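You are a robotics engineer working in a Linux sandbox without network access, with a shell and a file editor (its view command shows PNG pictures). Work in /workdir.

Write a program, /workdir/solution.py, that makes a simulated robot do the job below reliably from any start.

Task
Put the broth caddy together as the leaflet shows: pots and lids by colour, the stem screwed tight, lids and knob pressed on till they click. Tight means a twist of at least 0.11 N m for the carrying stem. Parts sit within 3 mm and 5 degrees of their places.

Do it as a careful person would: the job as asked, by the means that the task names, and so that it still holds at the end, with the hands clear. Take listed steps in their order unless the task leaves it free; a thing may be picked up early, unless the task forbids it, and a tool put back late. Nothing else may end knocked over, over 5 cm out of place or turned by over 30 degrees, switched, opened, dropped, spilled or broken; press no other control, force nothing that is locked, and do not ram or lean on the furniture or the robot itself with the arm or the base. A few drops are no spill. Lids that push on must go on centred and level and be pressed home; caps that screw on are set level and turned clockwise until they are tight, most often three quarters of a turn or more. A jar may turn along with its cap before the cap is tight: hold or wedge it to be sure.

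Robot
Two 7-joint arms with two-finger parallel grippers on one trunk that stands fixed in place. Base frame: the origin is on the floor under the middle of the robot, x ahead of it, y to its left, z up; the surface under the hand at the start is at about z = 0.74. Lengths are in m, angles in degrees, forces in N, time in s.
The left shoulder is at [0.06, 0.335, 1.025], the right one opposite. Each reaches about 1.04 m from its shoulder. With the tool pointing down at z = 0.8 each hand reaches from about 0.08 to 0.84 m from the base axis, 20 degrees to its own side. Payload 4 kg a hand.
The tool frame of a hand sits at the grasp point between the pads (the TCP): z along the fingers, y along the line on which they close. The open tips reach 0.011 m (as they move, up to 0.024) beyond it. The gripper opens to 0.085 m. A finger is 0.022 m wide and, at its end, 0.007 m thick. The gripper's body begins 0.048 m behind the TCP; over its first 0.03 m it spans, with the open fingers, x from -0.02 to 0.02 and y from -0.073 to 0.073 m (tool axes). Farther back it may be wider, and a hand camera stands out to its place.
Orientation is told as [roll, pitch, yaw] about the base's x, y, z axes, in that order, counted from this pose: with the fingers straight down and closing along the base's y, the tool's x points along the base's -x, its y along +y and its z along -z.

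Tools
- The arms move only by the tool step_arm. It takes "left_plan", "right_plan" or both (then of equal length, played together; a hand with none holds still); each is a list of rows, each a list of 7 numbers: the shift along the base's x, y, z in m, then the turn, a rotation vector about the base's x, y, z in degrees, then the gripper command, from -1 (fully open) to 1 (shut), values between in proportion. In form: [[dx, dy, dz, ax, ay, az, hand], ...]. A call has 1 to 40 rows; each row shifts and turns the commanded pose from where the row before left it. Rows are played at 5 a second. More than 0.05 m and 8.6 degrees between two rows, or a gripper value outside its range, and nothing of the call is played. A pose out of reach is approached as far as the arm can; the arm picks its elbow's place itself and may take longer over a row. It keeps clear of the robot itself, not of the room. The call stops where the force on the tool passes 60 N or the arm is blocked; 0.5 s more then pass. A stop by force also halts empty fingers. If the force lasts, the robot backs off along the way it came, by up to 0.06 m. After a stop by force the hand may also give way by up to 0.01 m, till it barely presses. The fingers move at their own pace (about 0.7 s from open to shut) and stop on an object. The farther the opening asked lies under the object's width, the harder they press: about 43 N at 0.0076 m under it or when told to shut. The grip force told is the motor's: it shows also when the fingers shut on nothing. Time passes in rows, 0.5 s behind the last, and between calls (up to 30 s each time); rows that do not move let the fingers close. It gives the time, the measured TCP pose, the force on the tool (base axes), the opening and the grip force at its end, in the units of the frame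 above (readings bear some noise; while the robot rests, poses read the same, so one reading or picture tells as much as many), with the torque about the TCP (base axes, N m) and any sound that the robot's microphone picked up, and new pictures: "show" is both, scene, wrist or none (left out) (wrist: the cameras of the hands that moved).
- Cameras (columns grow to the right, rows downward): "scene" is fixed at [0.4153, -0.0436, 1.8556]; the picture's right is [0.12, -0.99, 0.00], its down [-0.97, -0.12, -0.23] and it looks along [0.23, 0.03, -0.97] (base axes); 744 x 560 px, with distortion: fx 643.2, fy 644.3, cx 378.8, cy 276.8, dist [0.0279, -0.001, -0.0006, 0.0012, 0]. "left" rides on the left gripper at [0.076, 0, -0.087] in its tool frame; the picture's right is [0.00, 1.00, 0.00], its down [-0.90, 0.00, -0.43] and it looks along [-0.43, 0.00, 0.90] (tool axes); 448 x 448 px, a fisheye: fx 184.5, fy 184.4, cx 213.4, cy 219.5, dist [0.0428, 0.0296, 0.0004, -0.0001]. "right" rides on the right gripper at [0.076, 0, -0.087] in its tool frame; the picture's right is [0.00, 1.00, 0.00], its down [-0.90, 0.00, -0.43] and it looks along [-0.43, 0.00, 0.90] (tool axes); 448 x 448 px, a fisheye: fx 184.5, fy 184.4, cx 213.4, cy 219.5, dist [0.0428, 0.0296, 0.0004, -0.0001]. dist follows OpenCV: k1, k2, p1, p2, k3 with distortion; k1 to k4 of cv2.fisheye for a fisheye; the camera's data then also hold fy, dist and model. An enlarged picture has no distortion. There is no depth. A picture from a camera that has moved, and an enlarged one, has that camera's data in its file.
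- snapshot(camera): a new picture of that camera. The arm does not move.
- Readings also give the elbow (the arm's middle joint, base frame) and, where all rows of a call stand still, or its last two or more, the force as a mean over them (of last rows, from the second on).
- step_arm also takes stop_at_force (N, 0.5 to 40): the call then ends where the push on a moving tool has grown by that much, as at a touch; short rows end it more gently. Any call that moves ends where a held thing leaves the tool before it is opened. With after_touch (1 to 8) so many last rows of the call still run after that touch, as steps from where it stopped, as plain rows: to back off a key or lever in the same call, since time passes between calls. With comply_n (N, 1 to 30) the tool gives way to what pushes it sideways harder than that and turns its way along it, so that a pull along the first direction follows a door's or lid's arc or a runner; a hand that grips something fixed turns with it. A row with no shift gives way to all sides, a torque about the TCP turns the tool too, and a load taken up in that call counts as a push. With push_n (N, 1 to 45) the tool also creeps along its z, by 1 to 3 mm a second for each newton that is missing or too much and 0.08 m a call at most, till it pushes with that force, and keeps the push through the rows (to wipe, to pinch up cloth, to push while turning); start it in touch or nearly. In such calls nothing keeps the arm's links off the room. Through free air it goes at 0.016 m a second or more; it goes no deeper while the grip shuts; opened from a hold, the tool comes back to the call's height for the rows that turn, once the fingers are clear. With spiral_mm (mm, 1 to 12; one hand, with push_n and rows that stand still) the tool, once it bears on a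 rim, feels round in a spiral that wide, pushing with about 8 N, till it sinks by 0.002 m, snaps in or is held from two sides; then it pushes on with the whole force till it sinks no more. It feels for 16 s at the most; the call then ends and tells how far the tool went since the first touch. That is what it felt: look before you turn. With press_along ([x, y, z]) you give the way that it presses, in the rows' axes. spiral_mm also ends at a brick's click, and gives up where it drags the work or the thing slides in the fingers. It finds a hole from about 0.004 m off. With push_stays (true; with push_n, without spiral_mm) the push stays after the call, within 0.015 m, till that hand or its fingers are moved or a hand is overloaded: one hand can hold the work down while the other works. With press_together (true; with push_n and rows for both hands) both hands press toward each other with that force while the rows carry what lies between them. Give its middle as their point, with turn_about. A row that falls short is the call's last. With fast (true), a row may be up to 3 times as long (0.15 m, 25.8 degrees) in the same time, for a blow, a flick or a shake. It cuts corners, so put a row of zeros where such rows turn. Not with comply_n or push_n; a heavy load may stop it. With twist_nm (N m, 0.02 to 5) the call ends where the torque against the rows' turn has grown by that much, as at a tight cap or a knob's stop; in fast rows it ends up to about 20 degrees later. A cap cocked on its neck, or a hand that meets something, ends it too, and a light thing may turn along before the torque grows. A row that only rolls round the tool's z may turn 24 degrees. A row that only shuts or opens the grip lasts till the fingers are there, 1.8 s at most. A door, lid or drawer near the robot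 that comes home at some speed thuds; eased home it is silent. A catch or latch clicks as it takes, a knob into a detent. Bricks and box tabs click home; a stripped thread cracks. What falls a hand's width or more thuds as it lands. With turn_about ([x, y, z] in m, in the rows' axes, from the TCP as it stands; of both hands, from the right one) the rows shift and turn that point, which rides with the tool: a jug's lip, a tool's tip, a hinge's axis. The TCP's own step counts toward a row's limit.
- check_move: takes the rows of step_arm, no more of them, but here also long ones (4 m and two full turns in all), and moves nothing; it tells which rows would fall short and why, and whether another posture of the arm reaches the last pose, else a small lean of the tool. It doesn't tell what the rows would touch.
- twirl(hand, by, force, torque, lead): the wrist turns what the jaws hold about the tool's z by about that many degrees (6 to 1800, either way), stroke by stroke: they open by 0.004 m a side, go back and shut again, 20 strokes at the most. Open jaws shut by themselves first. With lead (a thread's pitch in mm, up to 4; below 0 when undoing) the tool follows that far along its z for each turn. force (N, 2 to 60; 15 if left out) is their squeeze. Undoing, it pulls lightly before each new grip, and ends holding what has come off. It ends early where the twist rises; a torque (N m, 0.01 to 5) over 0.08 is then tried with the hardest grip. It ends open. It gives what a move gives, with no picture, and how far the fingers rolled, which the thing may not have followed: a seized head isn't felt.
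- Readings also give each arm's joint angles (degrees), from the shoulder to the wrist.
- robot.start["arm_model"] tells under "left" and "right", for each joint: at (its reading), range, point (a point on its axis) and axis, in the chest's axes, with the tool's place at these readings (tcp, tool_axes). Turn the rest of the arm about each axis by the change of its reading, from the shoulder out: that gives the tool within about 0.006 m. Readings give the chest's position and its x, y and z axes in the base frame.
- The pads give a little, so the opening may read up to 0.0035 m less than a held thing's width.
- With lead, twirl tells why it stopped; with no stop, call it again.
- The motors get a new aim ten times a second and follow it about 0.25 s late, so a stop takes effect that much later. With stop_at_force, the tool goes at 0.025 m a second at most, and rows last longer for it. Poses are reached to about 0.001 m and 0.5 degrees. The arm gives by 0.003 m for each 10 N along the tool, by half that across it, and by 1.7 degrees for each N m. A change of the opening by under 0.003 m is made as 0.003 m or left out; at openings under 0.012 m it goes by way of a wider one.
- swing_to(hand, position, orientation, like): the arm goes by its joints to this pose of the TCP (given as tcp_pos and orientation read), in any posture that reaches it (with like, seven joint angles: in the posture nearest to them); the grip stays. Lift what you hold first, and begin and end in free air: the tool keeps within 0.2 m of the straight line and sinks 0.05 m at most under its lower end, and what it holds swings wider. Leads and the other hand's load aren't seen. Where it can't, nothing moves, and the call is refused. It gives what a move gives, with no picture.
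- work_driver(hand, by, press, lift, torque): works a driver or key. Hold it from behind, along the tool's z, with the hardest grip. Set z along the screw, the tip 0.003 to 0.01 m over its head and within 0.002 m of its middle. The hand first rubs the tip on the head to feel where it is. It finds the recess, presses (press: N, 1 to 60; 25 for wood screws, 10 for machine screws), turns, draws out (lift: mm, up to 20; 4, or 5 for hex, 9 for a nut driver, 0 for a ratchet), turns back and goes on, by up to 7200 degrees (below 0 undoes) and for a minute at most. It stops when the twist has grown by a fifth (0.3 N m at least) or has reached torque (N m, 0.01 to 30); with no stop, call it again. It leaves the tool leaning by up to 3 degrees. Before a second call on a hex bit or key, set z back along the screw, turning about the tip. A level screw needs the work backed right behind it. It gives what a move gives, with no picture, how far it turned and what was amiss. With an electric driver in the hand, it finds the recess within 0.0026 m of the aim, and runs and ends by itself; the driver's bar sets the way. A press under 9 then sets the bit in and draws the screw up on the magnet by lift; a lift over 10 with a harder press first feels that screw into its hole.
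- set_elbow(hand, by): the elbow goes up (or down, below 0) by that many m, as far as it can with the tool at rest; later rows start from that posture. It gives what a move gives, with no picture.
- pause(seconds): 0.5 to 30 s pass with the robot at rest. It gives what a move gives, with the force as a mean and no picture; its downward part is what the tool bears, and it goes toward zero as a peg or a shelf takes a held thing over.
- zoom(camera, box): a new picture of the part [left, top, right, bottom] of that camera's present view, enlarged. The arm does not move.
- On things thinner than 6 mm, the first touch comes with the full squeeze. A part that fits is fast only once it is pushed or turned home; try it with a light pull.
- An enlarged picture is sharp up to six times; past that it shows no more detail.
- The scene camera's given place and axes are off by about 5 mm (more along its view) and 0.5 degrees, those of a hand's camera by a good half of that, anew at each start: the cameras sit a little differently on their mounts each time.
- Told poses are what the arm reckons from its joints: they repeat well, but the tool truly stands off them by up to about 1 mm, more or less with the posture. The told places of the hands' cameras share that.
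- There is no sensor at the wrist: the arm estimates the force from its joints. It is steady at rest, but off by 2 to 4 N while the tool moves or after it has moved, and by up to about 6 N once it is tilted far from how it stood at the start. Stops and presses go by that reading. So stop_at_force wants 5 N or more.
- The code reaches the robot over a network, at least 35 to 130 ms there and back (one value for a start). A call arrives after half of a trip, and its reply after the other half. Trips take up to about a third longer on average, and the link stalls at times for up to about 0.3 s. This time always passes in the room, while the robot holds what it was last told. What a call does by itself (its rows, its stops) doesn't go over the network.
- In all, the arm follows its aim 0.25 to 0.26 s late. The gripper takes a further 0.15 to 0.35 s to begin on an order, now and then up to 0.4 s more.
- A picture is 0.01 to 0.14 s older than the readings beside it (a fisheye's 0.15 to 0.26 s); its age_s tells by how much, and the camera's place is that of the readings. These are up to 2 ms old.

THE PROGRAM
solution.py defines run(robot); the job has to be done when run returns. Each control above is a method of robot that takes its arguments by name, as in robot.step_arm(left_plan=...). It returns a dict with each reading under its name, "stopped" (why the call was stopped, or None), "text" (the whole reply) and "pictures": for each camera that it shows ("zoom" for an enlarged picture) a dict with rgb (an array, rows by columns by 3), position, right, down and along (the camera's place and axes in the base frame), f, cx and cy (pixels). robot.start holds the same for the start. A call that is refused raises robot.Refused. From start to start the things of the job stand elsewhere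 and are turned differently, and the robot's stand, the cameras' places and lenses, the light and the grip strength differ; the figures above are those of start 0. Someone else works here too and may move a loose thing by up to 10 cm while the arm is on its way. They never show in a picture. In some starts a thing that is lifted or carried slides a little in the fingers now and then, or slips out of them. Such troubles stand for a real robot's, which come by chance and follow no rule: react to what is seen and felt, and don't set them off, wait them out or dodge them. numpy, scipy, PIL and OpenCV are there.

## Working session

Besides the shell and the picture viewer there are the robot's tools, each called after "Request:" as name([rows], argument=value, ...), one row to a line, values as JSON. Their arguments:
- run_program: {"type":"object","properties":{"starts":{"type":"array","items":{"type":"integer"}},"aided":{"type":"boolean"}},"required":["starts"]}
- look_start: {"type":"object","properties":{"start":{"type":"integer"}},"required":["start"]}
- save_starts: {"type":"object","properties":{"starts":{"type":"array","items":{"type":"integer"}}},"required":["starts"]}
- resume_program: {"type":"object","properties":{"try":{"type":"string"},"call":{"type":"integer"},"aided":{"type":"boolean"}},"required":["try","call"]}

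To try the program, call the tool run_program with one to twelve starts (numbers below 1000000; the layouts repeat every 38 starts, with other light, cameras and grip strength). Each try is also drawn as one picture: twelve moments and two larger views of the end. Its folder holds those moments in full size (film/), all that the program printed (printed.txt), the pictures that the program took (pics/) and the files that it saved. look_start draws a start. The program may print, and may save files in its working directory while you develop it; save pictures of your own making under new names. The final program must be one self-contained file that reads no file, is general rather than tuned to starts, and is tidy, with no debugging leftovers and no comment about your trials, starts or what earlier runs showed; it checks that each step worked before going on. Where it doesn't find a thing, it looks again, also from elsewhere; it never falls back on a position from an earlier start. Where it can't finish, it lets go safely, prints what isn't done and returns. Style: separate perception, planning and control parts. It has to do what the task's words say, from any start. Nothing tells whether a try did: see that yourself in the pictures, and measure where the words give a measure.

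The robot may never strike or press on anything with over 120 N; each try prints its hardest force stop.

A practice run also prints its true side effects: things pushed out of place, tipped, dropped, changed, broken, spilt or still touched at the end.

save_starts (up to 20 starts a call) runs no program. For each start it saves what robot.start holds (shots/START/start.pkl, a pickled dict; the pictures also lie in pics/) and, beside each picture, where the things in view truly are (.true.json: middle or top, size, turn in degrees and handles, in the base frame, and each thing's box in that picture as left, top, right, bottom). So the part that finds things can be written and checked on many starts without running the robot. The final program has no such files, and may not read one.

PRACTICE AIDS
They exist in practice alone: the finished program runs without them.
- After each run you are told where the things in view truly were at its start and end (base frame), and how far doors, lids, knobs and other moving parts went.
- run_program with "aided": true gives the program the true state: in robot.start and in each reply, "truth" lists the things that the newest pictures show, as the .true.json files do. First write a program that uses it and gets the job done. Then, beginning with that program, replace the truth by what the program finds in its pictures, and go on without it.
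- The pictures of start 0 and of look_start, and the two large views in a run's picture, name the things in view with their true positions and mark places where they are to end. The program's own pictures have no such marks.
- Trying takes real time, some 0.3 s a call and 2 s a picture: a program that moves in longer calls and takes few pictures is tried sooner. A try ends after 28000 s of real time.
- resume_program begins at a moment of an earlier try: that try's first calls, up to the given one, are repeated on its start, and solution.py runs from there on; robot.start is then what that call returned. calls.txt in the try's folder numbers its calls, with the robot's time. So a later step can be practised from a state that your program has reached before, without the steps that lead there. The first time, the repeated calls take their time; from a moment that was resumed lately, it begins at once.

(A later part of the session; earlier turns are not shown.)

```bash
cd /workdir && cat src/50_planning.py
```

```text
# ======================================================================================
# Planning: reach, grasps and routes
# ======================================================================================

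SHOULDERS = {hand: np.array([0.06, 0.335 * side, 1.025]) for hand, side in SIDES.items()}
UPPER_ARM, FOREARM, WRIST_TO_TCP = 0.4208, 0.3143, 0.31
WORKING_STRETCH = 0.718  # shoulder to wrist, where the hand touches things
UTMOST_STRETCH = 0.728
FINGER_ROOM = 0.016  # how much wider than a part the fingers are when they come
STANDOFF = 0.07  # how far from a part the hand stops to look at it


def posture(hand, places, turns):
    """For tool poses: the arm's stretch, the wrist's bend, and its roll from the middle of its range."""
    fingers = turns[..., 2]
    arm = places - WRIST_TO_TCP * fingers - SHOULDERS[hand]
    stretch = np.linalg.norm(arm, axis=-1, keepdims=True)
    along = arm / stretch
    up = unit(UP - along * along[..., 2:])
    elbow_way = unit(up + 0.27 * SIDES[hand] * np.cross(up, along))
    ahead = (UPPER_ARM ** 2 - FOREARM ** 2 + stretch ** 2) / (2 * stretch)
    elbow = ahead * along + np.sqrt(np.maximum(UPPER_ARM ** 2 - ahead ** 2, 0)) * elbow_way
    x, y, z = np.moveaxis(np.einsum("...ji,...j->...i", turns, unit(arm - elbow)), -1, 0)
    return stretch[..., 0], np.degrees(np.arccos(z.clip(-1, 1))), np.degrees(np.arctan2(y, x))


def stretch_of(hand, tool):
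    return norm(tool.backed(WRIST_TO_TCP).p - SHOULDERS[hand])


def within_reach(hand, tool):
    """The pose, drawn level toward the shoulder as far as that is needed to reach it."""
    arm = tool.backed(WRIST_TO_TCP).p - SHOULDERS[hand]
    excess = norm(arm[:2]) - np.sqrt(UTMOST_STRETCH ** 2 - arm[2] ** 2)
    return tool.shifted(-max(excess, 0) * unit(arm * [1, 1, 0]))


def looking_at(hand, spot, height, yaw):
    """A pose above a spot, leaning back as far as it has to for the arm to get there."""
    toward = azimuth(SHOULDERS[hand] - [*spot[:2], 0])
    poses = [Pose.of_tool([*spot[:2], height], yaw, leaning(tilt, toward)) for tilt in range(0, 25, 2)]
    return next((pose for pose in poses if stretch_of(hand, pose) < WORKING_STRETCH), within_reach(hand, poses[-1]))


def parking(hand):
    return Pose.of_tool([0.46, 0.44 * SIDES[hand], 0.97], 90 * SIDES[hand])


@dataclass
class Grasp:
    """A part between the fingers; `held` is its pose in the tool frame."""

    part: Part
    held: Pose
    width: float
    cost: float

    @property
    def slant(self):
        return angle(self.held.axis, -UP)

    @property
    def opening(self):
        return self.width + FINGER_ROOM


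def grasps_of(part, most_slant):
    """Grasps across the part's axis, the straight and deep ones first."""
    grasps = []
    for rank, (width, height, deepest) in enumerate(part.kind.grips):
        for slant in np.arange(-135, 136, 7.5):
            axis = np.array([np.sin(np.radians(slant)), 0, -np.cos(np.radians(slant))])
            for depth in sorted({deepest, 0.7 * deepest, 0.005, 0.003}) if abs(slant) <= most_slant else ():
                crossing = UP * (tip_reach(width) - depth)
                held = Pose.of_part(crossing + axis * (part.shape.height / 2 - height), axis)
                if hand_gap(width + 0.004, held.to_world(part.shape.skin)) > 0.0012:
                    cost = (slant / 25) ** 2 + 3 * (1 - depth / deepest) ** 2 + rank
                    grasps.append(Grasp(part, held, width, cost))
    return sorted(grasps, key=lambda grasp: grasp.cost)


@dataclass
class Stance:
    """A tool pose at which the hand works, and how much speaks against it."""

    tool: Pose
    cost: float


@dataclass
class Room:
    """What a hand has to keep clear of."""

    cloud: np.ndarray
    floor: float
    back_wall: float

    def best_stance(self, hand, places, turns, openings, costs=0.0, bound=np.inf):
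        """The best of these tool poses for a hand whose opening lies between the two given."""
        stretch, bend, roll = posture(hand, places, turns)
        corners = np.concatenate([hand_corners(opening) for opening in openings])
        low = places[:, 2] + np.min(turns[:, 2] @ corners.T, axis=1)
        outward = np.array([1, 0, -0.5])  # the leaflet behind the parts leans back
        overhang = ((places - TABLE_Z * UP) @ outward - self.back_wall
                    + np.max(outward @ turns @ corners.T, axis=1))
        wrists = places - WRIST_TO_TCP * turns[:, :, 2]
        lean = np.degrees(np.arccos(-turns[:, 2, 2].clip(-1, 1)))
        possible = ((stretch < WORKING_STRETCH) & (stretch > 0.36) & (bend > 25) & (bend < 112) & (lean < 62)
                    & (np.abs(roll) < 155) & (low > self.floor + 0.002) & (overhang < 0.025)
                    & (wrists[:, 1] * SIDES[hand] > -0.2) & (wrists[:, 0] > 0.25))
        costs = (costs + (lean / 40) ** 2 + (roll / 150) ** 4 + ramp(stretch, 0.69, 0.72) ** 2
                 + ramp(stretch, 0.5, 0.36) + 2 * ramp(bend, 45, 25) + ramp(bend, 95, 112)
                 + 6 * ramp(overhang, -0.005, 0.025) ** 2 + ramp(low, self.floor + 0.004, self.floor + 0.002)
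                 + 10 * ((low < BOARD_Z + 0.002) & (places[:, 0] > BOARDS_FROM_X)))
        best = None
        for i in sorted(np.flatnonzero(possible), key=lambda i: costs[i]):
            if costs[i] >= bound:
                break
            tool = Pose(places[i], turns[i])
            gap = hand_gap(max(openings), tool.to_local(self.cloud))
            cost = costs[i] + 8 * ramp(gap, 0.014, 0.002) ** 2
            if gap > 0.002 and cost < bound:
                best, bound = Stance(tool, cost), cost
        return best

    def best_hold(self, hand, grasp, pose, now=None, bound=np.inf):
        """The best tool pose that has the part at this pose, turned anyhow about its own axis.

        `now` is the tool's present pose, if it is better not to turn far from that.
        """
        tool = grasp.held.inverse()
        spins = pose.R @ SPINS
        turns = spins @ tool.R
        costs = 0.0 if now is None else (3 - np.sum(turns * now.R, axis=(1, 2))) ** 0.5 / 2
        return self.best_stance(hand, pose.p + spins @ tool.p, turns, (grasp.width, grasp.opening), costs, bound)


SPINS = np.array([turn_z(spin) for spin in range(0, 360, 10)])


@dataclass
class Transfer:
    """How one hand takes a part from where it lies to `goal`; to its seat if that is None."""

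    hand: str
    grasp: Grasp
    pick: Pose
    place: Pose
    goal: Pose
    cost: float


class Planner:
    def __init__(self, scene):
        self.scene = scene

    def room(self, part, floor):
        cloud, wall = self.scene.cloud(but=part), self.scene.back_wall
        if part.pose is not None:
            wall = max(wall, part.pose.to_world(part.shape.skin)[:, 0].max())
        return Room(cloud, floor, max(wall, self.scene.caddy.p[0] + CADDY_RADIUS))

    def screwing_hand(self):
        above = Pose.of_tool(self.scene.caddy.p, 0)
        return min(SIDES, key=lambda hand: stretch_of(hand, above))

    def caddy_pull(self):
        """How far the caddy has to come toward the robot for the wrist to stand above its stud."""
        upright = self.scene.seat(self.scene.stem) @ grasps_of(self.scene.stem, 0)[0].held.inverse()
        pulls = np.arange(0, 0.15, 0.002)
        return next((pull for pull in pulls if stretch_of(
            self.screwing_hand(), upright.shifted([-pull, 0, 0])) < WORKING_STRETCH - 0.001), pulls[-1])

    def transfer(self, part, tools):
        """Straight to the part's seat if that can be done, else to a better start on the free strip.

        `tools` are the present poses of the hands.
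        """
        kind, tilt = part.kind, part.pose.tilt
        if tilt <= kind.direct_tilt:
            hands = [self.screwing_hand()] if part.shape is STEM else list(SIDES)
            grasps = [grasp for grasp in grasps_of(part, kind.grip_slant) if grasp.width == kind.grips[0][0]]
            best = self.cheapest(part, grasps, {hand: [self.scene.seat(part)] for hand in hands}, CADDY_TOP_Z, tools)
            if best:
                best.goal = None
                return best
        grasps = grasps_of(part, 135)
        for new_tilt in (new_tilt for new_tilt in kind.drop_tilts if new_tilt < tilt + 20):
            goals = {hand: self.free_places(part, hand, new_tilt) for hand in SIDES}
            best = self.cheapest(part, [grasp for grasp in grasps if abs(tilt - new_tilt) < 110],
                                 goals, TABLE_Z, tools)
            if best:
                return best
        raise Setback("no hand can get at it")

    def cheapest(self, part, grasps, goals, floor, tools):
        here, there = self.room(part, part.floor), self.room(part, floor)
        best, bound = None, np.inf
        for grasp, hand in itertools.product(grasps, goals):
            spent = grasp.cost + 2 * ramp(part.pose.p[1] * SIDES[hand], 0.05, -0.1)
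            pick = here.best_hold(hand, grasp, part.pose, tools[hand], bound - spent) if spent < bound else None
            for goal in goals[hand] if pick else ():
                place = there.best_hold(hand, grasp, goal, None, bound - spent - pick.cost)
                if place:
                    bound = spent + pick.cost + place.cost
                    best = Transfer(hand, grasp, pick.tool, place.tool, goal, bound)
        return best

    def free_places(self, part, hand, tilt):
        """Poses on the free strip at this tilt, clear of everything else."""
        side, cloud = SIDES[hand], self.scene.cloud(but=part)
        axis = leaning(tilt, 70 * side)
        height = TABLE_Z + part.shape.depth_below_middle(axis)
        poses = [Pose.of_part([FREE_STRIP_X, y * side, height], axis) for y in (-0.08, 0.0, 0.08, 0.16, 0.24)]
        return [pose for pose in poses if np.linalg.norm((cloud - pose.p)[:, :2], axis=1).min() > 0.07][:3]

    def placing(self, hand, grasp, goal, floor, now):
        """The tool pose that has the held part at the goal."""
        stance = self.room(grasp.part, floor).best_hold(hand, grasp, goal, now)
        if stance is None:
            raise Setback("it can't be put in as it sits in the fingers")
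        return stance.tool

    def putting_down(self, hand, grasp):
        """A (tool pose, part pose) to get rid of what the hand holds, as nearly upright as can be."""
        room = self.room(grasp.part, TABLE_Z)
        for tilt in (*grasp.part.kind.drop_tilts, 30, 60, 120):
            for goal in self.free_places(grasp.part, hand, tilt):
                stance = room.best_hold(hand, grasp, goal)
                if stance:
                    return stance.tool, goal
        raise Setback("there is no room to put it down")

    def brace(self, hand, screwing):
        """Where shut fingers can hold the caddy down, clear of the other hand as that turns."""
        boxes = hand_boxes(0.04)
        swept = revolved([(norm(np.abs(box[:, :2]).max(axis=0)) - 0.005, z) for box in boxes
                          for z in np.arange(box[0, 2], box[1, 2] + 0.005, 0.012)])
        cloud = np.concatenate([self.scene.cloud(but=self.scene.stem, caddy=False), screwing.to_world(swept)])
        tips, tools = hand_corners(0.0), []
        for gap, lean, swing, yaw in itertools.product(range(5), (28, 36, 44), (-30, 0, 30), range(0, 360, 30)):
            outward = azimuth(self.scene.caddy.R[:, 0]) + 72 * gap + 36
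            tool = Pose.of_tool(np.zeros(3), yaw, leaning(lean, outward + swing))
            corners = tool.to_world(tips[tips[:, 2] > 0.02])
            contact = corners[corners[:, 2] < corners[:, 2].min() + 0.0005].mean(axis=0)
            tools.append(tool.shifted(self.scene.caddy.p + 0.09 * heading(outward) - contact))
        places, turns = np.array([tool.p for tool in tools]), np.array([tool.R for tool in tools])
        off_side = 4 * ramp(-turns[:, 1, 2] * SIDES[hand], 0.4, -0.2)
        stance = Room(cloud, CADDY_TOP_Z - 0.007, self.scene.caddy.p[0] + CADDY_RADIUS).best_stance(
            hand, places, turns, (0.0,), off_side)
        if stance is None:
            raise Setback("the other hand can't get at the caddy to hold it")
        return stance.tool

    def pushing(self, hand, point, floor, now, part=None):
        """A tool pose that has the shut finger tips on a point, as nearly from above as can be."""
        toward = azimuth(SHOULDERS[hand] - point)
        turns = np.array([Pose.of_tool(point, yaw, leaning(lean, toward)).R
                          for lean in range(0, 29, 4) for yaw in range(0, 360, 15)])
        tips = hand_corners(0.0)
        places = point + UP * np.max(-turns[:, 2] @ tips.T, axis=1)[:, None]
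        places[:, :2] -= tip_reach(0.0) * turns[:, :2, 2]
        costs = (3 - np.sum(turns * now.R, axis=(1, 2))).clip(min=0) ** 0.5 / 2
        room = Room(self.scene.cloud(but=part, caddy=False), floor, self.scene.caddy.p[0] + CADDY_RADIUS)
        stance = room.best_stance(hand, places, turns, (0.0,), costs)
        if stance is None:
            raise Setback("the finger tips can't get there")
        return stance.tool

    def route(self, hand, start, goal, load=None):
        """Legs of poses from start to goal: up, across above everything, and down."""
        distance, turning = start.apart(goal)
        if norm((goal.p - start.p)[:2]) < 0.025 and turning < 15:
            return [sweep(hand, start, goal)]
        underside = hand_corners(0.03)
        if load:
            underside = np.concatenate([underside, load.held.to_world(load.part.shape.skin)])
        top = np.max(self.scene.cloud()[:, 2], initial=BOARD_Z + POT.height) + 0.025
        across = [within_reach(hand, pose.raised(max(0.0, top - pose.to_world(underside)[:, 2].min())))
                  for pose in sweep(hand, start, goal)]
        return [sweep(hand, start, across[0]), across, sweep(hand, across[-1], goal)]


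def sweep(hand, start, goal):
    """Closely spaced poses from start to goal, turning the way round that the wrist can."""
    (lean, yaw), (end_lean, end_yaw) = start.lean_and_yaw(), goal.lean_and_yaw()

    def between(yawing):
        turning = np.hypot(np.degrees(norm(end_lean - lean)), yawing)
        count = int(max(norm(goal.p - start.p) / 0.01, turning / 2)) + 2
        return [Pose(start.p + t * (goal.p - start.p),
                     turn(lean + t * (end_lean - lean)) @ turn_z(yaw + t * yawing) @ TOOL_DOWN)
                for t in np.linspace(0, 1, count)]

    def most_roll(poses):
        roll = posture(hand, np.array([pose.p for pose in poses]), np.array([pose.R for pose in poses]))[2]
        return np.abs(np.unwrap(roll, period=360)).max()

    short = wrap(end_yaw - yaw)
    if abs(short) < 15:
        return between(short)
    return min(between(short), between(short - 360 * np.sign(short)), key=most_roll)
```

```bash
cd /workdir && cat src/60_control.py
```

```text
# ======================================================================================
# Control
# ======================================================================================

ROW_SHIFT, ROW_TURN, ROWS_IN_A_CALL = 0.045, 8.4, 40
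SHUT = 0.0
TOUCH, BUMP = 7, 12  # newtons: an intended touch, and something in the way


def thinned(poses):
    """Leaves out as many of the closely spaced poses as the limits of a row allow."""
    kept = [poses[0]]
    for pose, following in zip(poses[1:], poses[2:]):
        distance, turning = kept[-1].apart(following)
        if distance > ROW_SHIFT or turning > ROW_TURN:
            kept.append(pose)
    return kept + [poses[-1]]


class Arms:
    """Moves the two arms and keeps their latest readings."""

    def __init__(self, robot):
        self.robot = robot
        self.readings = dict(robot.start)
        self.openings = {hand: OPEN for hand in SIDES}
        self.loads = {hand: None for hand in SIDES}
        self.clicks = 0

    def tool(self, hand):
        turned = Rotation.from_euler("xyz", self.readings[f"{hand}_orientation"], degrees=True)
        return Pose(self.readings[f"{hand}_tcp_pos"], turned.as_matrix() @ TOOL_DOWN)

    def width(self, hand):
        return self.readings[f"{hand}_width"]

    def call(self, control, **arguments):
        try:
            reply = getattr(self.robot, control)(**arguments)
        except self.robot.Refused as refusal:
            raise Setback(f"the robot refused: {refusal}") from refusal
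        self.readings.update(reply)
        sounds = " ".join(line for line in reply["text"].splitlines() if line.startswith("heard"))
        self.clicks += "snap" in sounds or "click" in sounds
        return reply

    def play(self, hand, poses, **guards):
        """Takes the tool through the poses, a row for each; gives why it stopped early, if it did."""
        fingers = 1 - 2 * self.openings[hand] / OPEN
        rows = [[float(value) for value in (*(b.p - a.p), *np.degrees(turn_of(b.R @ a.R.T)), fingers)]
                for a, b in zip(poses, poses[1:])]
        stopped = None
        for first in range(0, len(rows), ROWS_IN_A_CALL):
            reply = self.call("step_arm", **{f"{hand}_plan": rows[first:first + ROWS_IN_A_CALL]}, **guards)
            stopped = reply["stopped"]
            load = self.loads[hand]
            if load and self.width(hand) < load.width / 2:
                self.loads[hand] = None
                raise Setback("it slipped out of the fingers")
            if stopped:
                break
        return stopped

    def follow(self, hand, legs):
        """Moves through free air, with a moment's rest after each leg so that no corner is cut."""
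        legs = [thinned(leg) + leg[-1:] for leg in legs if len(leg) > 2 or leg is legs[-1]]
        stopped = self.play(hand, [self.tool(hand)] + [pose for leg in legs for pose in leg[1:]])
        if stopped or norm(self.readings[f"{hand}_ft_force"]) > 1.3 * BUMP:
            self.play(hand, sweep(hand, self.tool(hand), within_reach(hand, self.tool(hand).raised(0.05))))
            raise Setback("the hand met something on its way")

    def move(self, hand, goal, tolerance=0.003):
        """Goes straight to the goal through free air, and corrects what is left over."""
        for _ in range(3):
            distance, turning = self.tool(hand).apart(goal)
            if distance < tolerance and turning < 500 * tolerance:
                return
            self.follow(hand, [sweep(hand, self.tool(hand), goal)])
        distance, turning = self.tool(hand).apart(goal)
        if distance > 0.006 or turning > 4:
            raise Setback("the arm can't get there")

    def line_up(self, hand, goal):
        """Brings the tool exactly over the goal, at its present height."""
        for _ in range(3):
            above = Pose([*goal.p[:2], self.tool(hand).p[2]], goal.R)
            distance, turning = self.tool(hand).apart(above)
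            if distance > 0.00035 or turning > 0.7:
                self.follow(hand, [sweep(hand, self.tool(hand), above)])

    def feel(self, hand, goal, force):
        """Goes slowly straight to the goal; true if it met this force on the way."""
        poses = sweep(hand, self.tool(hand), goal)
        return bool(self.play(hand, poses + poses[-1:], stop_at_force=force))

    def press(self, hand, force, rows=4, **options):
        """Pushes straight down with this force, which stays on until the next move or press."""
        return self.play(hand, [self.tool(hand)] * (rows + 1), push_n=force, press_along=[0, 0, -1], **options)

    def ease(self, hand):
        self.press(hand, 1)

    def fingers(self, hand, opening):
        self.openings[hand] = opening
        self.play(hand, [self.tool(hand)] * 2)

    def twirl(self, hand, degrees, **options):
        reply = self.call("twirl", hand=hand, by=degrees, **options)
        self.openings[hand] = self.width(hand)
        return reply
```

```bash
cd /workdir && cat src/70_job.py; cat build.py dev/tail.py
```

```text
# ======================================================================================
# The job
# ======================================================================================

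TRIES_PER_PART = 8
CLICK_FORCES = (14, 24, 32, 40)
THREAD_PITCH_MM = 1.25
TIGHT_NM = 0.2
LOOKOUTS = ((0.62, 0.30), (0.64, 0.48), (0.62, 0.10), (0.44, 0.12), (0.44, 0.38))


def other(hand):
    return "left" if hand == "right" else "right"


class Job:
    def __init__(self, robot):
        self.scene = Scene()
        self.arms = Arms(robot)
        self.eyes = Eyes(robot, self.arms, self.scene)
        self.planner = Planner(self.scene)

    # ---- getting about

    def travel(self, hand, goal):
        arms = self.arms
        goal = within_reach(hand, goal)
        distance, turning = arms.tool(hand).apart(goal)
        if distance > 0.003 or turning > 1.5:
            arms.follow(hand, self.planner.route(hand, arms.tool(hand), goal, arms.loads[hand]))
        arms.move(hand, goal)

    def park(self, hand):
        if norm(self.arms.tool(hand).p - parking(hand).p) > 0.02:
            self.travel(hand, parking(hand))

    def look_from(self, hand, spot, height=0.96, yaw=90):
        self.park(other(hand))
        self.travel(hand, looking_at(hand, spot, height, yaw * SIDES[hand]))

    # ---- finding things

    def find_caddy(self, hand):
        side = SIDES[hand]
        for x, y in ((0.60, 0.0), (0.68, 0.04), (0.52, 0.04), (0.60, 0.14), (0.60, -0.10)):
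            self.look_from(hand, (x, y * side))
            if self.eyes.find_caddy(hand):
                return
        raise Setback("the caddy is not to be seen")

    def calibrate(self, hand):
        """Finds how the hand's camera sits on its mount, from three sides of the caddy."""
        for _ in range(3):
            self.find_caddy(hand)
            sightings = []
            for yaw in (30, 120, 210):
                self.look_from(hand, self.scene.caddy.p, 0.90, yaw)
                sightings.append(self.eyes.sight_caddy(hand))
            if all(sightings):
                mount, caddy, misfit = solve_mount(sightings)
                if misfit < 6:
                    self.eyes.mounts[hand], self.scene.caddy = mount, caddy
                    return
        raise Setback("the caddy doesn't look the same from all sides")

    def find_parts(self, hand, parts, spots):
        for spot in spots:
            missing = [part for part in parts if part.pose is None]
            if missing:
                self.look_from(hand, spot)
                self.eyes.find_parts(hand, missing)

    def survey(self):
        scene = self.scene
        for hand, parts in (("left", scene.steps[0] + scene.steps[1]), ("right", scene.steps[2] + scene.steps[3])):
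            self.calibrate(hand)
            self.find_parts(hand, parts, [(x, y * SIDES[hand]) for x, y in LOOKOUTS[:3]])
        scene.back_wall = scene.cloud()[:, 0].max()

    def find_again(self, part):
        """Looks for a part where it was last, then all over the table."""
        last = part.last_place if part.last_place is not None else self.scene.caddy.p
        spots = [last[:2]] + sorted(((x, y * side) for x, y in LOOKOUTS for side in SIDES.values()),
                                    key=lambda spot: norm(spot - last[:2]))
        for spot in spots:
            self.find_parts("left" if spot[1] > -0.03 else "right", [part], [spot])
        if part.pose is None:
            raise Setback("it is not to be seen")

    # ---- picking up and putting down

    def approach(self, part):
        """Plans a transfer and brings the hand over the part, until plan and last look agree."""
        arms = self.arms
        looked = None
        for _ in range(5):
            transfer = self.planner.transfer(part, {hand: arms.tool(hand) for hand in SIDES})
            hand, hover = transfer.hand, transfer.pick.backed(STANDOFF)
            distance, turning = arms.tool(hand).apart(hover)
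            self.park(other(hand))
            arms.openings[hand] = transfer.grasp.opening
            if looked == hand and distance < 0.04 and turning < 35:
                return transfer
            self.travel(hand, hover)
            if not self.eyes.track_part(hand, part, part.pose.p):
                raise Setback("it is no longer where it was")
            looked = hand
        raise Setback("it doesn't keep its place")

    def pick_up(self, transfer):
        arms, hand, grasp = self.arms, transfer.hand, transfer.grasp
        self.travel(hand, transfer.pick.backed(STANDOFF - 0.015))
        if arms.feel(hand, transfer.pick, BUMP):
            arms.move(hand, within_reach(hand, transfer.pick.backed(STANDOFF)))
            raise Setback("the fingers met something on their way down")
        arms.move(hand, transfer.pick, 0.0012)
        arms.fingers(hand, SHUT)
        if abs(arms.width(hand) - grasp.width) > 0.003:
            self.let_go(hand, grasp)
            raise Setback("the fingers did not close on it as planned")
        arms.loads[hand], grasp.part.pose = grasp, None
        arms.move(hand, within_reach(hand, transfer.pick.raised(0.04)), 0.01)

    def let_go(self, hand, grasp):
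        arms = self.arms
        arms.loads[hand] = None
        arms.fingers(hand, min(OPEN, max(grasp.width, arms.width(hand)) + 0.012))
        arms.move(hand, within_reach(hand, arms.tool(hand).backed(STANDOFF)), 0.01)

    def put_down(self, hand):
        """Sets what the hand holds on the free strip of the table."""
        arms, grasp = self.arms, self.arms.loads[hand]
        self.travel(hand, self.planner.putting_down(hand, grasp)[0].raised(0.06))
        self.eyes.measure_load(hand)
        tool, goal = self.planner.putting_down(hand, grasp)
        self.travel(hand, tool.raised(0.06))
        arms.feel(hand, tool.raised(-0.01), TOUCH)
        grasp.part.pose, grasp.part.last_place = goal, goal.p
        self.let_go(hand, grasp)
        self.eyes.track_part(hand, grasp.part, goal.p)

    # ---- putting in

    def carry_to_seat(self, transfer):
        """Brings the held part above its seat; gives the tool pose that has it home."""
        arms, eyes, scene = self.arms, self.eyes, self.scene
        hand, grasp, part = transfer.hand, transfer.grasp, transfer.grasp.part

        def placing(seat, now):
            return self.planner.placing(hand, grasp, seat, CADDY_TOP_Z, now)

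        home = transfer.place
        for _ in range(3):
            before = scene.seat(part)
            self.travel(hand, home.raised(max(0.125 - part.kind.seat_height, 0.045)))
            if not eyes.track_caddy(hand):
                self.find_caddy(hand)
            home = placing(scene.seat(part), home)
            if norm(scene.seat(part).p - before.p) < 0.01:
                break
        for _ in range(3):
            self.travel(hand, home.raised(part.kind.way_in + 0.04))
            seat = eyes.measure_seat(hand, part)
            if not eyes.measure_load(hand):
                raise Setback("it can't be made out between the fingers")
            home = placing(seat, arms.tool(hand))
            if arms.tool(hand).apart(home)[1] < 12:
                return home
        raise Setback("it keeps shifting in the fingers")

    def lower_in(self, hand, home, way_in, enough):
        """Lowers the part into its place by feel, until it is no more than `enough` above home."""
        arms = self.arms
        arms.move(hand, home.raised(way_in + 0.018))
        arms.move(hand, home.raised(way_in + 0.007))
        arms.line_up(hand, home)
        arms.feel(hand, arms.tool(hand).raised(home.p[2] - 0.004 - arms.tool(hand).p[2]), TOUCH)
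        if arms.tool(hand).p[2] > home.p[2] + enough:
            arms.press(hand, 10, spiral_mm=3)
            arms.ease(hand)
        if arms.tool(hand).p[2] > home.p[2] + enough:
            arms.move(hand, home.raised(way_in + 0.02))
            raise Setback("it did not go in")

    def press_until_click(self, hand, heard):
        arms = self.arms
        for force in CLICK_FORCES:
            if arms.clicks == heard:
                arms.press(hand, force)
        arms.ease(hand)
        return arms.clicks > heard

    def screw_tight(self, hand, home):
        """Turns the stem home while the other hand keeps the caddy from turning along."""
        arms, holder = self.arms, other(hand)
        brace = self.planner.brace(holder, home)
        arms.openings[holder] = SHUT
        self.travel(holder, brace.backed(0.2))
        try:
            arms.move(holder, brace.raised(0.015))
            if not arms.feel(holder, brace.raised(-0.008), TOUCH):
                raise Setback("the other hand did not meet the caddy")
            arms.press(holder, 20, push_stays=True)
            arms.loads[hand], self.scene.stem.on_caddy = None, True
            for _ in range(6):
                reply = arms.twirl(hand, 720, force=20, torque=TIGHT_NM, lead=THREAD_PITCH_MM)
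                now = arms.tool(hand)
                arms.line_up(hand, Pose.of_tool(home.p, now.lean_and_yaw()[1]))
                if "torque" in (reply["stopped"] or ""):
                    return
            raise Setback("it does not get tight")
        finally:
            arms.move(holder, brace.raised(0.02), 0.01)
            arms.move(holder, within_reach(holder, brace.backed(0.2)), 0.01)
            self.park(holder)

    def put_in(self, transfer):
        arms, hand, grasp = self.arms, transfer.hand, transfer.grasp
        part, heard = grasp.part, arms.clicks
        home = self.carry_to_seat(transfer)
        self.lower_in(hand, home, part.kind.way_in, {"stem": 0.008, "pot": 0.004, "lid": 0.0035, "knob": 0.007}[part.kind.name])
        if part.shape is STEM:
            self.screw_tight(hand, home)
        elif part.shape is not POT and not self.press_until_click(hand, heard):
            arms.move(hand, home.raised(part.kind.way_in + 0.02))
            raise Setback("it did not click")
        self.let_go(hand, grasp)
        part.on_caddy = part.done = self.eyes.is_home(hand, part)
        if not part.done:
            part.last_place = self.scene.seat(part).p
            raise Setback("it does not show in its place")

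    def pull_caddy(self, distance):
        """Draws the caddy toward the robot with the finger tips in its nearest hole."""
        arms, hand, caddy = self.arms, self.planner.screwing_hand(), self.scene.caddy
        self.park(other(hand))
        hole = min(caddy.to_world(RINGS), key=lambda middle: middle[0])
        inside = self.planner.pushing(hand, hole - 0.012 * UP, TABLE_Z, arms.tool(hand))
        arms.openings[hand] = SHUT
        self.travel(hand, inside.raised(0.04))
        if not arms.feel(hand, inside, BUMP):
            arms.feel(hand, inside.shifted([-distance - 0.02, 0, 0]), BUMP)
        arms.move(hand, arms.tool(hand).shifted([0.004, 0, 0.05]), 0.01)
        self.find_caddy(hand)

    # ---- the whole

    def advance(self, part):
        """One go at a part: to its place, or to where it can be taken better."""
        if part.shape is STEM and self.planner.caddy_pull() > 0:
            self.pull_caddy(self.planner.caddy_pull())
            return
        if part.pose is None:
            self.find_again(part)
        transfer = self.approach(part)
        self.pick_up(transfer)
        if transfer.goal is None:
            self.put_in(transfer)
        else:
            self.put_down(transfer.hand)

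    def empty_hands(self):
        for hand in SIDES:
            if self.arms.loads[hand]:
                self.put_down(hand)

    def do_step(self, parts):
        """Works through the parts in turn; one that gives trouble waits for the others."""
        waiting = [(part, TRIES_PER_PART) for part in parts]
        while waiting:
            part, tries = waiting.pop(0)
            try:
                self.empty_hands()
                self.advance(part)
            except Setback as setback:
                print(f"{part.name}: {setback}")
            if not part.done and tries > 1:
                waiting.insert(0 if tries % 2 == 0 else len(waiting), (part, tries - 1))
        return all(part.done for part in parts)

    def run(self):
        try:
            self.survey()
            all(self.do_step(parts) for parts in self.scene.steps)
        except Setback as setback:
            print(f"Cannot go on: {setback}")
        for clear_up in (self.empty_hands, lambda: self.park("left"), lambda: self.park("right")):
            try:
                clear_up()
            except Setback as setback:
                print(f"While clearing the hands: {setback}")
        left_over = [part.name for part in self.scene.parts if not part.done]
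        print(f"Not done: {', '.join(left_over)}" if left_over else "The caddy is put together.")


def run(robot):
    Job(robot).run()
"""build.py [final | dev [RUNDIR CALL]]"""
import sys,glob,pickle,zlib,base64
src=''.join(open(f).read() for f in sorted(glob.glob('/workdir/src/*.py'))).rstrip('\n')+'\n'
if sys.argv[1]=='dev':
    res=None
    if len(sys.argv)>2:
        ck=pickle.load(open(f'/workdir/runs/{sys.argv[2]}/log.pkl','rb'))['ckpt']; n=int(sys.argv[3])
        res=(n,base64.b64encode(zlib.compress(pickle.dumps(ck[n]))).decode())
    src+=f"\n_RESUME={res!r}\n_ONLY=None\n"+open('/workdir/dev/tail.py').read()
compile(src,'solution.py','exec')
open('/workdir/solution.py','w').write(src); print(len(src.splitlines()),'lines')


# ---------------------------------------------------------------- development wrapper
import pickle as _pk, time as _time, traceback as _tb, builtins as _bi, base64 as _b64, zlib as _zl
np.set_printoptions(precision=4, suppress=True, linewidth=200)
_D = dict(n=0, t=0.0, truth={}, views=[], depth=0, label='', cpu=0.0)
_LOG = open('log.txt', 'w')
_KNOWN = ('time_s', 'left_', 'right_', 'chest', 'left joints', 'right joints', 'taken', 'truth')
def _log(*a):
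    _LOG.write(f"{_D['n']:4d} {_D['t']:6.1f} " + ' ' * _D['depth'] + ' '.join(str(x) for x in a) + '\n'); _LOG.flush()
def print(*a):
    _log('PRINT', *a)
    if a[0].startswith(('Not done', 'The caddy')): _bi.print(*a)
def _tname(p):
    return {'pot': f'{p.colour} broth pot', 'lid': f'{p.colour} pot lid', 'stem': 'carrying stem', 'knob': 'carrying knob'}[p.kind.name]
def _err(name, pose, dz=0.0):
    if pose is None: return 'None' + (f" TRUE {_D['truth'][name]['centre']}" if name in _D['truth'] else '')
    s = f"{pose.p} tilt {pose.tilt:.1f}@{azimuth(pose.axis):.0f}"
    t = _D['truth'].get(name)
    if t: s += f" ERR {np.round((pose.p - t['centre'] - dz * UP) * 1000, 1)} truetilt {t['tilt']} yaw {t['yaw']}"
    return s
class _Spy:
    def __init__(self, robot):
        self._r = robot; self.Refused = robot.Refused; self.start = robot.start
    def __getattr__(self, name):
        def f(**k):
            try: r = getattr(self._r, name)(**k)
            except self._r.Refused as e:
                _log('REFUSED', name, e); raise
            _D['n'] += 1; _D['t'] = r.get('time_s', _D['t'])
            tr = r.get('truth')
            if tr:
                for t in (tr['things'] if isinstance(tr, dict) else tr): _D['truth'][t['name']] = t
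            if name in ('snapshot', 'zoom'): return r
            h = k.get('hand') or ('left' if 'left_plan' in k else 'right')
            rows = k.get(h + '_plan', [])
            opts = {a: b for a, b in k.items() if not a.endswith('_plan') and a not in ('hand', 'press_along')}
            extra = [l for l in r['text'].splitlines() if l.strip() and not l.startswith(_KNOWN) and not l.startswith('stopped')]
            _log(f"  .{name[:5]} {h[0].upper()} {len(rows)}r {opts or ''} -> {np.array(r[h + '_tcp_pos'])} {r[h + '_orientation']} F{r[h + '_ft_force']} w{r[h + '_width']}",
                 f"STOP[{r['stopped']}]" if r['stopped'] else '', ' | '.join(extra)[:400])
            return r
        return f
def _trace(cls, name, before=None, after=None):
    old = getattr(cls, name)
    def new(self, *a, **k):
        if before: _log('>', name, before(self, *a, **k))
        _D['depth'] += 1; label, _D['label'] = _D['label'], name; c = _time.process_time()
        try: r = old(self, *a, **k)
        except Setback as e:
            _D['depth'] -= 1; _log('! ', name, e); raise
        finally: _D['label'] = label
        _D['depth'] -= 1
        if after: _log('<', name, after(self, r, *a, **k), f'cpu {_time.process_time() - c:.1f}')
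        return r
    setattr(cls, name, new)
_view = Eyes.view
def _view2(self, hand, picture):
    _D['views'].append(dict(n=_D['n'], hand=hand, label=_D['label'], png=cv2.imencode('.png', np.asarray(picture['rgb']))[1].tobytes(),
        pic={k: v for k, v in picture.items() if k != 'rgb'}, state={k: v for k, v in self.arms.readings.items() if k.startswith(('left_', 'right_'))},
        mount=(self.mounts[hand].p, self.mounts[hand].R), cast=self.casts[hand], truth=dict(_D['truth']), scene=_dump_scene(self.scene, self.arms)))
    return _view(self, hand, picture)
Eyes.view = _view2
def _pp(p): return None if p is None else (p.p, p.R)
def _dump_scene(sc, arms):
    return dict(caddy=_pp(sc.caddy), ring_of=dict(sc.ring_of), back_wall=sc.back_wall,
        parts={p.name: {k: (_pp(v) if isinstance(v, Pose) else v) for k, v in vars(p).items() if k not in ('kind', 'shape')} for p in sc.parts},
        loads={h: l and (l.part.name, _pp(l.held), l.width) for h, l in arms.loads.items()})
_fit = fit_pose
def fit_pose(*a, **k):
    _D['fit'] = r = _fit(*a, **k); return r
def _keep(name):
    old = globals()[name]
    def new(*a, **k):
        r = old(*a, **k)
        if r is not None: _D['fit'] = r
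        return r
    globals()[name] = new
_keep('search_part'); _keep('search_held')
def _fs(): f = _D.get('fit'); return f and f"sup {f.support:.2f} vis {f.visible:.2f}"
_trace(Eyes, 'find_caddy', None, lambda s, r, *a: f"{r} {_err('broth caddy', s.scene.caddy, .007)} {_fs()}")
_trace(Eyes, 'track_caddy', None, lambda s, r, *a: f"{r} {_err('broth caddy', s.scene.caddy, .007)} az {azimuth(s.scene.caddy.R[:, 0]):.1f} z {_D['fit'].pose.p[2]:.4f} {_fs()}")
_trace(Eyes, 'track_part', None, lambda s, r, h, p, spot, *a: f"{p.name} {_err(_tname(p), p.pose)} {_fs()}")
_trace(Eyes, 'find_parts', lambda s, h, ps: [p.name for p in ps], lambda s, r, h, ps: f"missing {[p.name for p in ps if p.pose is None]}")
_trace(Eyes, 'measure_load', None, lambda s, r, h: (lambda l: f"held {l.held.p} {l.held.axis} -> {_err(_tname(l.part), s.arms.tool(h) @ l.held)} {_fs()}")(s.arms.loads[h]))
_trace(Eyes, 'measure_seat', None, lambda s, r, h, p: f"{r.p} (nominal {s.scene.seat(p).p}) {_fs()}")
_trace(Eyes, 'is_home', None, lambda s, r, h, p: f"{r} {p.name} {_err(_tname(p), _D['fit'].pose)} seat {s.scene.seat(p).p} {_fs()}")
_trace(Planner, 'transfer', None, lambda s, r, p, *a, **k: f"{p.name} {r.hand} held {r.grasp.held.p} slant {r.grasp.slant:.0f} pick {r.pick.p} lean {180 - r.pick.tilt:.0f} yaw {r.pick.lean_and_yaw()[1]:.0f} place {r.place.p} lean {180 - r.place.tilt:.0f} yaw {r.place.lean_and_yaw()[1]:.0f} goal {r.goal and round(r.goal.tilt)} cost {r.cost:.1f}")
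_trace(Job, 'calibrate', lambda s, h: h, lambda s, r, h: f"{s.eyes.mounts[h].p} {np.degrees(turn_of(s.eyes.mounts[h].R))} caddy {_err('broth caddy', s.scene.caddy, .007)}")
for _n in ('pick_up', 'put_down', 'put_in', 'lower_in', 'press_until_click', 'screw_tight', 'pull_caddy', 'find_again', 'let_go', 'approach', 'make_room'):
    if hasattr(Job, _n): _trace(Job, _n, lambda s, *a, **k: [x.p if isinstance(x, Pose) else x.name if isinstance(x, Part) else x for x in a if not isinstance(x, (Transfer, Grasp))])
_advance = Job.advance
def _advance2(self, part):
    e = self.eyes
    _D.setdefault('ckpt', {})[_D['n']] = dict(scene=_dump_scene(self.scene, self.arms), mounts={h: _pp(m) for h, m in e.mounts.items()}, casts=dict(e.casts),
        lenses={h: dict(vars(l)) for h, l in e.lenses.items()}, brackets={h: _pp(b) for h, b in e.brackets.items()}, openings=dict(self.arms.openings))
    _log('==== advance', part.name); _advance(self, part)
Job.advance = _advance2
def _restore(job, c):
    sc, e = job.scene, job.eyes
    sc.caddy, sc.ring_of, sc.back_wall = Pose(*c['scene']['caddy']), c['scene']['ring_of'], c['scene']['back_wall']
    for p in sc.parts:
        for k, v in c['scene']['parts'][p.name].items(): setattr(p, k, Pose(*v) if isinstance(v, tuple) else v)
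    e.mounts = {h: Pose(*m) for h, m in c['mounts'].items()}; e.casts = c['casts']; e.brackets = {h: Pose(*m) for h, m in c['brackets'].items()}
    for h, l in c['lenses'].items():
        e.lenses[h] = Lens.__new__(Lens); vars(e.lenses[h]).update(l)
    job.arms.openings = c['openings']; job.survey = lambda: None
def run(robot):
    try:
        job = Job(_Spy(robot))
        if _RESUME:
            _D['n'] = _RESUME[0]; _restore(job, _pk.loads(_zl.decompress(_b64.b64decode(_RESUME[1]))))
        if _ONLY: job.scene.steps = job.scene.steps[:_ONLY] if not _RESUME else job.scene.steps[:_ONLY]
        job.run()
    except Exception:
        _log(_tb.format_exc()); _bi.print(_tb.format_exc()[-700:])
    finally:
        _log('END cpu', _time.process_time())
        _pk.dump(dict(views=_D['views'], ckpt=_D.get('ckpt', {})), open('log.pkl', 'wb'))
```

```bash
cd /workdir && cat lib.py show.py summ.py t_held.py t_plan.py; ls runs; ls runs/011_start0; nproc; free -g
```

```text
import glob,pickle,time,sys
_src=''.join(open(f).read() for f in sorted(glob.glob('/workdir/src/*.py')))
open('/tmp/_lib.py','w').write(_src)
exec(compile(_src,'/tmp/_lib.py','exec'))
from data import *
from sheet import sheet
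np.set_printoptions(precision=4,suppress=True,linewidth=170)
def tool_of(st,h): return Pose(st[h+'_tcp_pos'],Rotation.from_euler('xyz',st[h+'_orientation'],degrees=True).as_matrix()@TOOL_DOWN)
def mkview(e,mount=None,cast=None):
    st=e['state']
    return View(e['pic'],mount or Pose([0,0,0]),[(tool_of(st,h),hand_boxes(st[h+'_width'])) for h in('left','right')],np.ones(3) if cast is None else cast)
def draw(v,items,scale=1,others=(),gamma=0.8):
    im=(255*(v.rgb[...,::-1]/255)**gamma).astype('u1').copy()
    im=cv2.resize(im,None,fx=scale,fy=scale,interpolation=cv2.INTER_CUBIC)
    for shape,pose in items:
        e,_=v.outline(shape,pose,others)
        if not len(e): continue
        for p,w in zip((v.project(e.points)+.5)*scale-.5,e.weights):
            x,y=np.round(p).astype(int); im[y:y+2,x:x+2]=(255,255,0) if w==1 else (255,0,255)
    return im

def views(run,s):
    V=pickle.load(open(f'/workdir/runs/{run:03d}_start{s}/log.pkl','rb'))['views']
    return {v['n']:v for v in V}
def vw(e):
    pic=dict(e['pic']); pic['rgb']=cv2.imdecode(np.frombuffer(e['png'],'u1'),1)
    return mkview(dict(pic=pic,state=e['state']),Pose(*e['mount']),e['cast'])
def scene_at(e):
    sc=Scene(); d=e['scene']
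    if d['caddy']: sc.caddy=Pose(*d['caddy'])
    sc.ring_of=d['ring_of']; sc.back_wall=d['back_wall']
    for p in sc.parts:
        for k,v in d['parts'][p.name].items(): setattr(p,k,Pose(*v) if isinstance(v,tuple) and k=='pose' else v)
    return sc
def part_of(sc,name): return next(p for p in sc.parts if p.name==name)
def grid(ims,cols=4,size=380,labels=None,path='/tmp/a.png'):
    out=[]
    for i,im in enumerate(ims):
        k=size/max(im.shape[:2]); im=cv2.resize(im,None,fx=k,fy=k,interpolation=cv2.INTER_AREA if k<1 else cv2.INTER_CUBIC)
        t=np.zeros((size,size,3),'u1'); t[:im.shape[0],:im.shape[1]]=im[:size,:size]
        if labels: cv2.putText(t,str(labels[i]),(4,16),0,.5,(0,0,0),3); cv2.putText(t,str(labels[i]),(4,16),0,.5,(0,255,255),1)
        out.append(t)
    while len(out)%cols: out.append(np.zeros_like(out[0]))
    cv2.imwrite(path,np.vstack([np.hstack(out[i:i+cols]) for i in range(0,len(out),cols)]))
"""show.py run:start:n,n,... ..."""
from lib import *
ims=[];lab=[]
for a in sys.argv[1:]:
    r,s,ns=a.split(':'); V=views(int(r),int(s))
    for n in ns.split(','):
        e=V[int(n)]; ims.append(draw(vw(e),[])); lab.append(f"{s}:{n} {e['label']}")
grid(ims,min(4,len(ims)),380 if len(ims)>3 else 448,lab)
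import sys,glob,re,collections
for d in sorted(glob.glob(f'/workdir/runs/{int(sys.argv[1]):03d}_start*'),key=lambda d:int(d.split('start')[1])):
    try: L=open(d+'/log.txt').read().splitlines()
    except Exception: print(d,'no log'); continue
    print('==',d.split('/')[-1], 'spirals',sum('spiral_mm' in l for l in L), 'snaps',[ (re.search(r"push_n': (\d+)",l) or [0,'feel'])[1] for l in L if 'heard: snap' in l], 'other sounds',[(l.split()[0],l.split('heard:')[1][:20]) for l in L if 'heard' in l and 'heard: snap' not in l])
    prev=None;k=0
    for l in L:
        if ' PRINT ' in l or 'Traceback' in l or 'REFUSED' in l or 'Error' in l:
            m=l.split('PRINT')[-1][:110]
            if m!=prev: print('   ',l.split()[0],m)
            prev=m
from lib import *
from t_plan import tname
for a in sys.argv[1:]:
    r,s=a.split(':')[:2]; V=views(int(r),int(s)); ns=a.split(':')[2:]
    for n,e in V.items():
        if e['label']!='measure_load' or ns and str(n) not in ns[0].split(','): continue
        v=vw(e); sc=scene_at(e); name,held,w=e['scene']['loads'][e['hand']]; p=part_of(sc,name); tool=tool_of(e['state'],e['hand'])
        f=search_held(v,p,tool,Pose(*held)); t=e['truth'].get(tname(p)); h=tool.inverse()@f.pose
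        print(s,n,name,'held',h.p,h.axis,f'sup {f.support:.2f} tilt {f.pose.tilt:.1f}',t and (np.round((f.pose.p-t['centre'])*1e3,1),t['tilt']))
from lib import *
import json
def layout(s):
    th={}
    for f in glob.glob(f'/workdir/shots/{s}/pics/*.true.json'):
        for t in json.load(open(f))['things']: th[t['name']]=t
    return th
def tname(p): return {'pot':f'{p.colour} broth pot','lid':f'{p.colour} pot lid','stem':'carrying stem','knob':'carrying knob'}[p.kind.name]
def scene_of(s,flip=0):
    th=layout(s); sc=Scene(); c=th['broth caddy']
    sc.caddy=Pose([*c['centre'][:2],CADDY_TOP_Z],turn_z(c['yaw']+90)); sc.ring_of={k:i for i,k in enumerate(['green','blue','white','red','yellow'])}
    for p in sc.parts:
        t=th.get(tname(p))
        if t is None: continue
        b=th.get('pot board' if t['centre'][1]>0 else 'lid board'); az=0
        if b:
            d=(np.array(t['centre'])-b['centre'])[:2]/[.135,.16]; az=(0 if d[0]>0 else 180) if abs(d[0])>abs(d[1]) else (90 if d[1]>0 else -90)
        if p.shape is STEM: az=t['yaw']-90+180*flip
        p.pose=Pose.of_part(t['centre'],leaning(t['tilt'],az))
    sc.back_wall=sc.cloud()[:,0].max()
    return sc
if __name__=='__main__':
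  for s in [int(a) for a in sys.argv[2:]]:
    sc=scene_of(s,int(sys.argv[1])); pl=Planner(sc); out=[]; t0=time.time(); tools={h:parking(h) for h in SIDES}
    pull=pl.caddy_pull(); sc.caddy=sc.caddy.shifted([-pull,0,0])
    if pull: out.append(f'pull {pull:.3f}')
    for p in sc.parts:
        if p.pose is None: out.append(p.name+'?'); p.on_caddy=True; continue
        txt=p.colour[0]+p.kind.name[0]
        for i in range(4):
            try: tr=pl.transfer(p,tools)
            except Setback as e: txt+=' FAIL!!!'; break
            txt+=f" {tr.hand[0].upper()}{tr.grasp.slant:.0f}/{tr.cost:.0f}"+('' if tr.goal is None else f'>{tr.goal.tilt:.0f}')
            if tr.goal is None: break
            p.pose=tr.goal
        if p.shape is STEM:
            try: b=pl.brace(other(tr.hand),tr.place); txt+=f' br{180-b.tilt:.0f}@{azimuth(b.p-sc.caddy.p):.0f}'
            except Setback: txt+=' NOBRACE!!!'
        p.on_caddy=True; p.pose=None; out.append(txt)
    print(s,'|'.join(out),'%.0fs'%(time.time()-t0),flush=True)
003_start4
004_start32
005_start32
006_start32
007_start32
007_start70
008_start0
008_start13
008_start2
008_start21
008_start27
008_start3
008_start4
008_start48
008_start5
008_start69
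009_start32
010_start2
010_start21
010_start32
011_start0
011_start1
011_start13
011_start16
011_start27
011_start28
011_start3
011_start31
calls.txt
film
film.png
log.pkl
log.txt
pics
printed.txt
solution.py
2
               total        used        free      shared  buff/cache   available
Mem:               3           0           3           0           0           3
Swap:              0           0           0
```

View /workdir/start0/pics/000_scene.png

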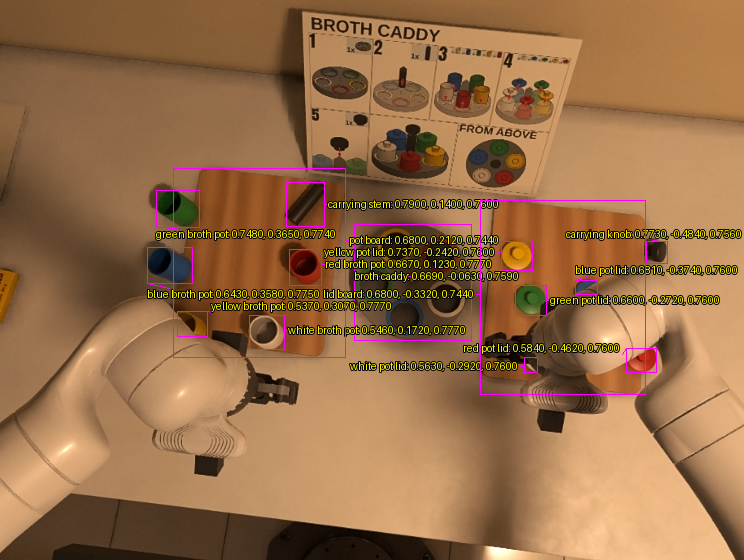

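```bash
cd /workdir && python show.py 11:0:134 11:3:136 11:13:148 11:16:185 && grep -n "green pot" runs/011_start0/log.txt | head -20; cat runs/011_start0/printed.txt | head -30
```

```text
11:  11   23.7 > find_parts ['stem', 'white pot', 'blue pot', 'green pot', 'yellow pot', 'red pot']
13:  14   23.7  < track_part green pot [0.7474 0.3653 0.7742] tilt 13.1@91 ERR [-0.6  0.3  0.2] truetilt 13 yaw -18.0 sup 0.90 vis 0.90 cpu 1.1
176: 132  370.0 ==== advance green pot
177: 132  370.0 > approach ['green pot']
178: 132  370.0  < transfer green pot left held [0.     0.     0.0242] slant 0 pick [0.7473 0.3707 0.7977] lean 13 yaw 131 place [0.6515 0.0046 0.7972] lean 0 yaw 74 goal None cost 0.4 cpu 0.0
180: 134  374.4  < track_part green pot None TRUE [0.748, 0.365, 0.774] sup 0.40 vis 1.00 cpu 0.9
182: 134  374.4 PRINT green pot: it is no longer where it was
183: 134  374.4 ==== advance green pot
184: 134  374.4 > find_again ['green pot']
186: 135  378.2  > find_parts ['green pot']
187: 137  378.2   < track_part green pot [0.7478 0.365  0.774 ] tilt 13.2@91 ERR [-0.2 -0.   0. ] truetilt 13 yaw -18.0 sup 0.92 vis 1.00 cpu 0.9
189: 137  378.2 > approach ['green pot']
190: 137  378.2  < transfer green pot left held [0.     0.     0.0242] slant 0 pick [0.7477 0.3705 0.7976] lean 13 yaw 101 place [0.6515 0.0046 0.7972] lean 0 yaw 74 goal None cost 0.5 cpu 0.0
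192: 139  382.1  < track_part green pot None TRUE [0.748, 0.365, 0.774] sup 0.40 vis 1.00 cpu 1.0
194: 139  382.1 PRINT green pot: it is no longer where it was
247: 173  431.9 ==== advance green pot
248: 173  431.9 > find_again ['green pot']
250: 174  436.1  > find_parts ['green pot']
251: 176  436.1   < track_part green pot [0.7475 0.365  0.7739] tilt 13.2@91 ERR [-0.5 -0.  -0.1] truetilt 13 yaw -18.0 sup 0.92 vis 1.00 cpu 1.0
253: 176  436.1 > approach ['green pot']
Not done: green pot, white lid, blue lid, green lid, yellow lid, red lid, knob
```

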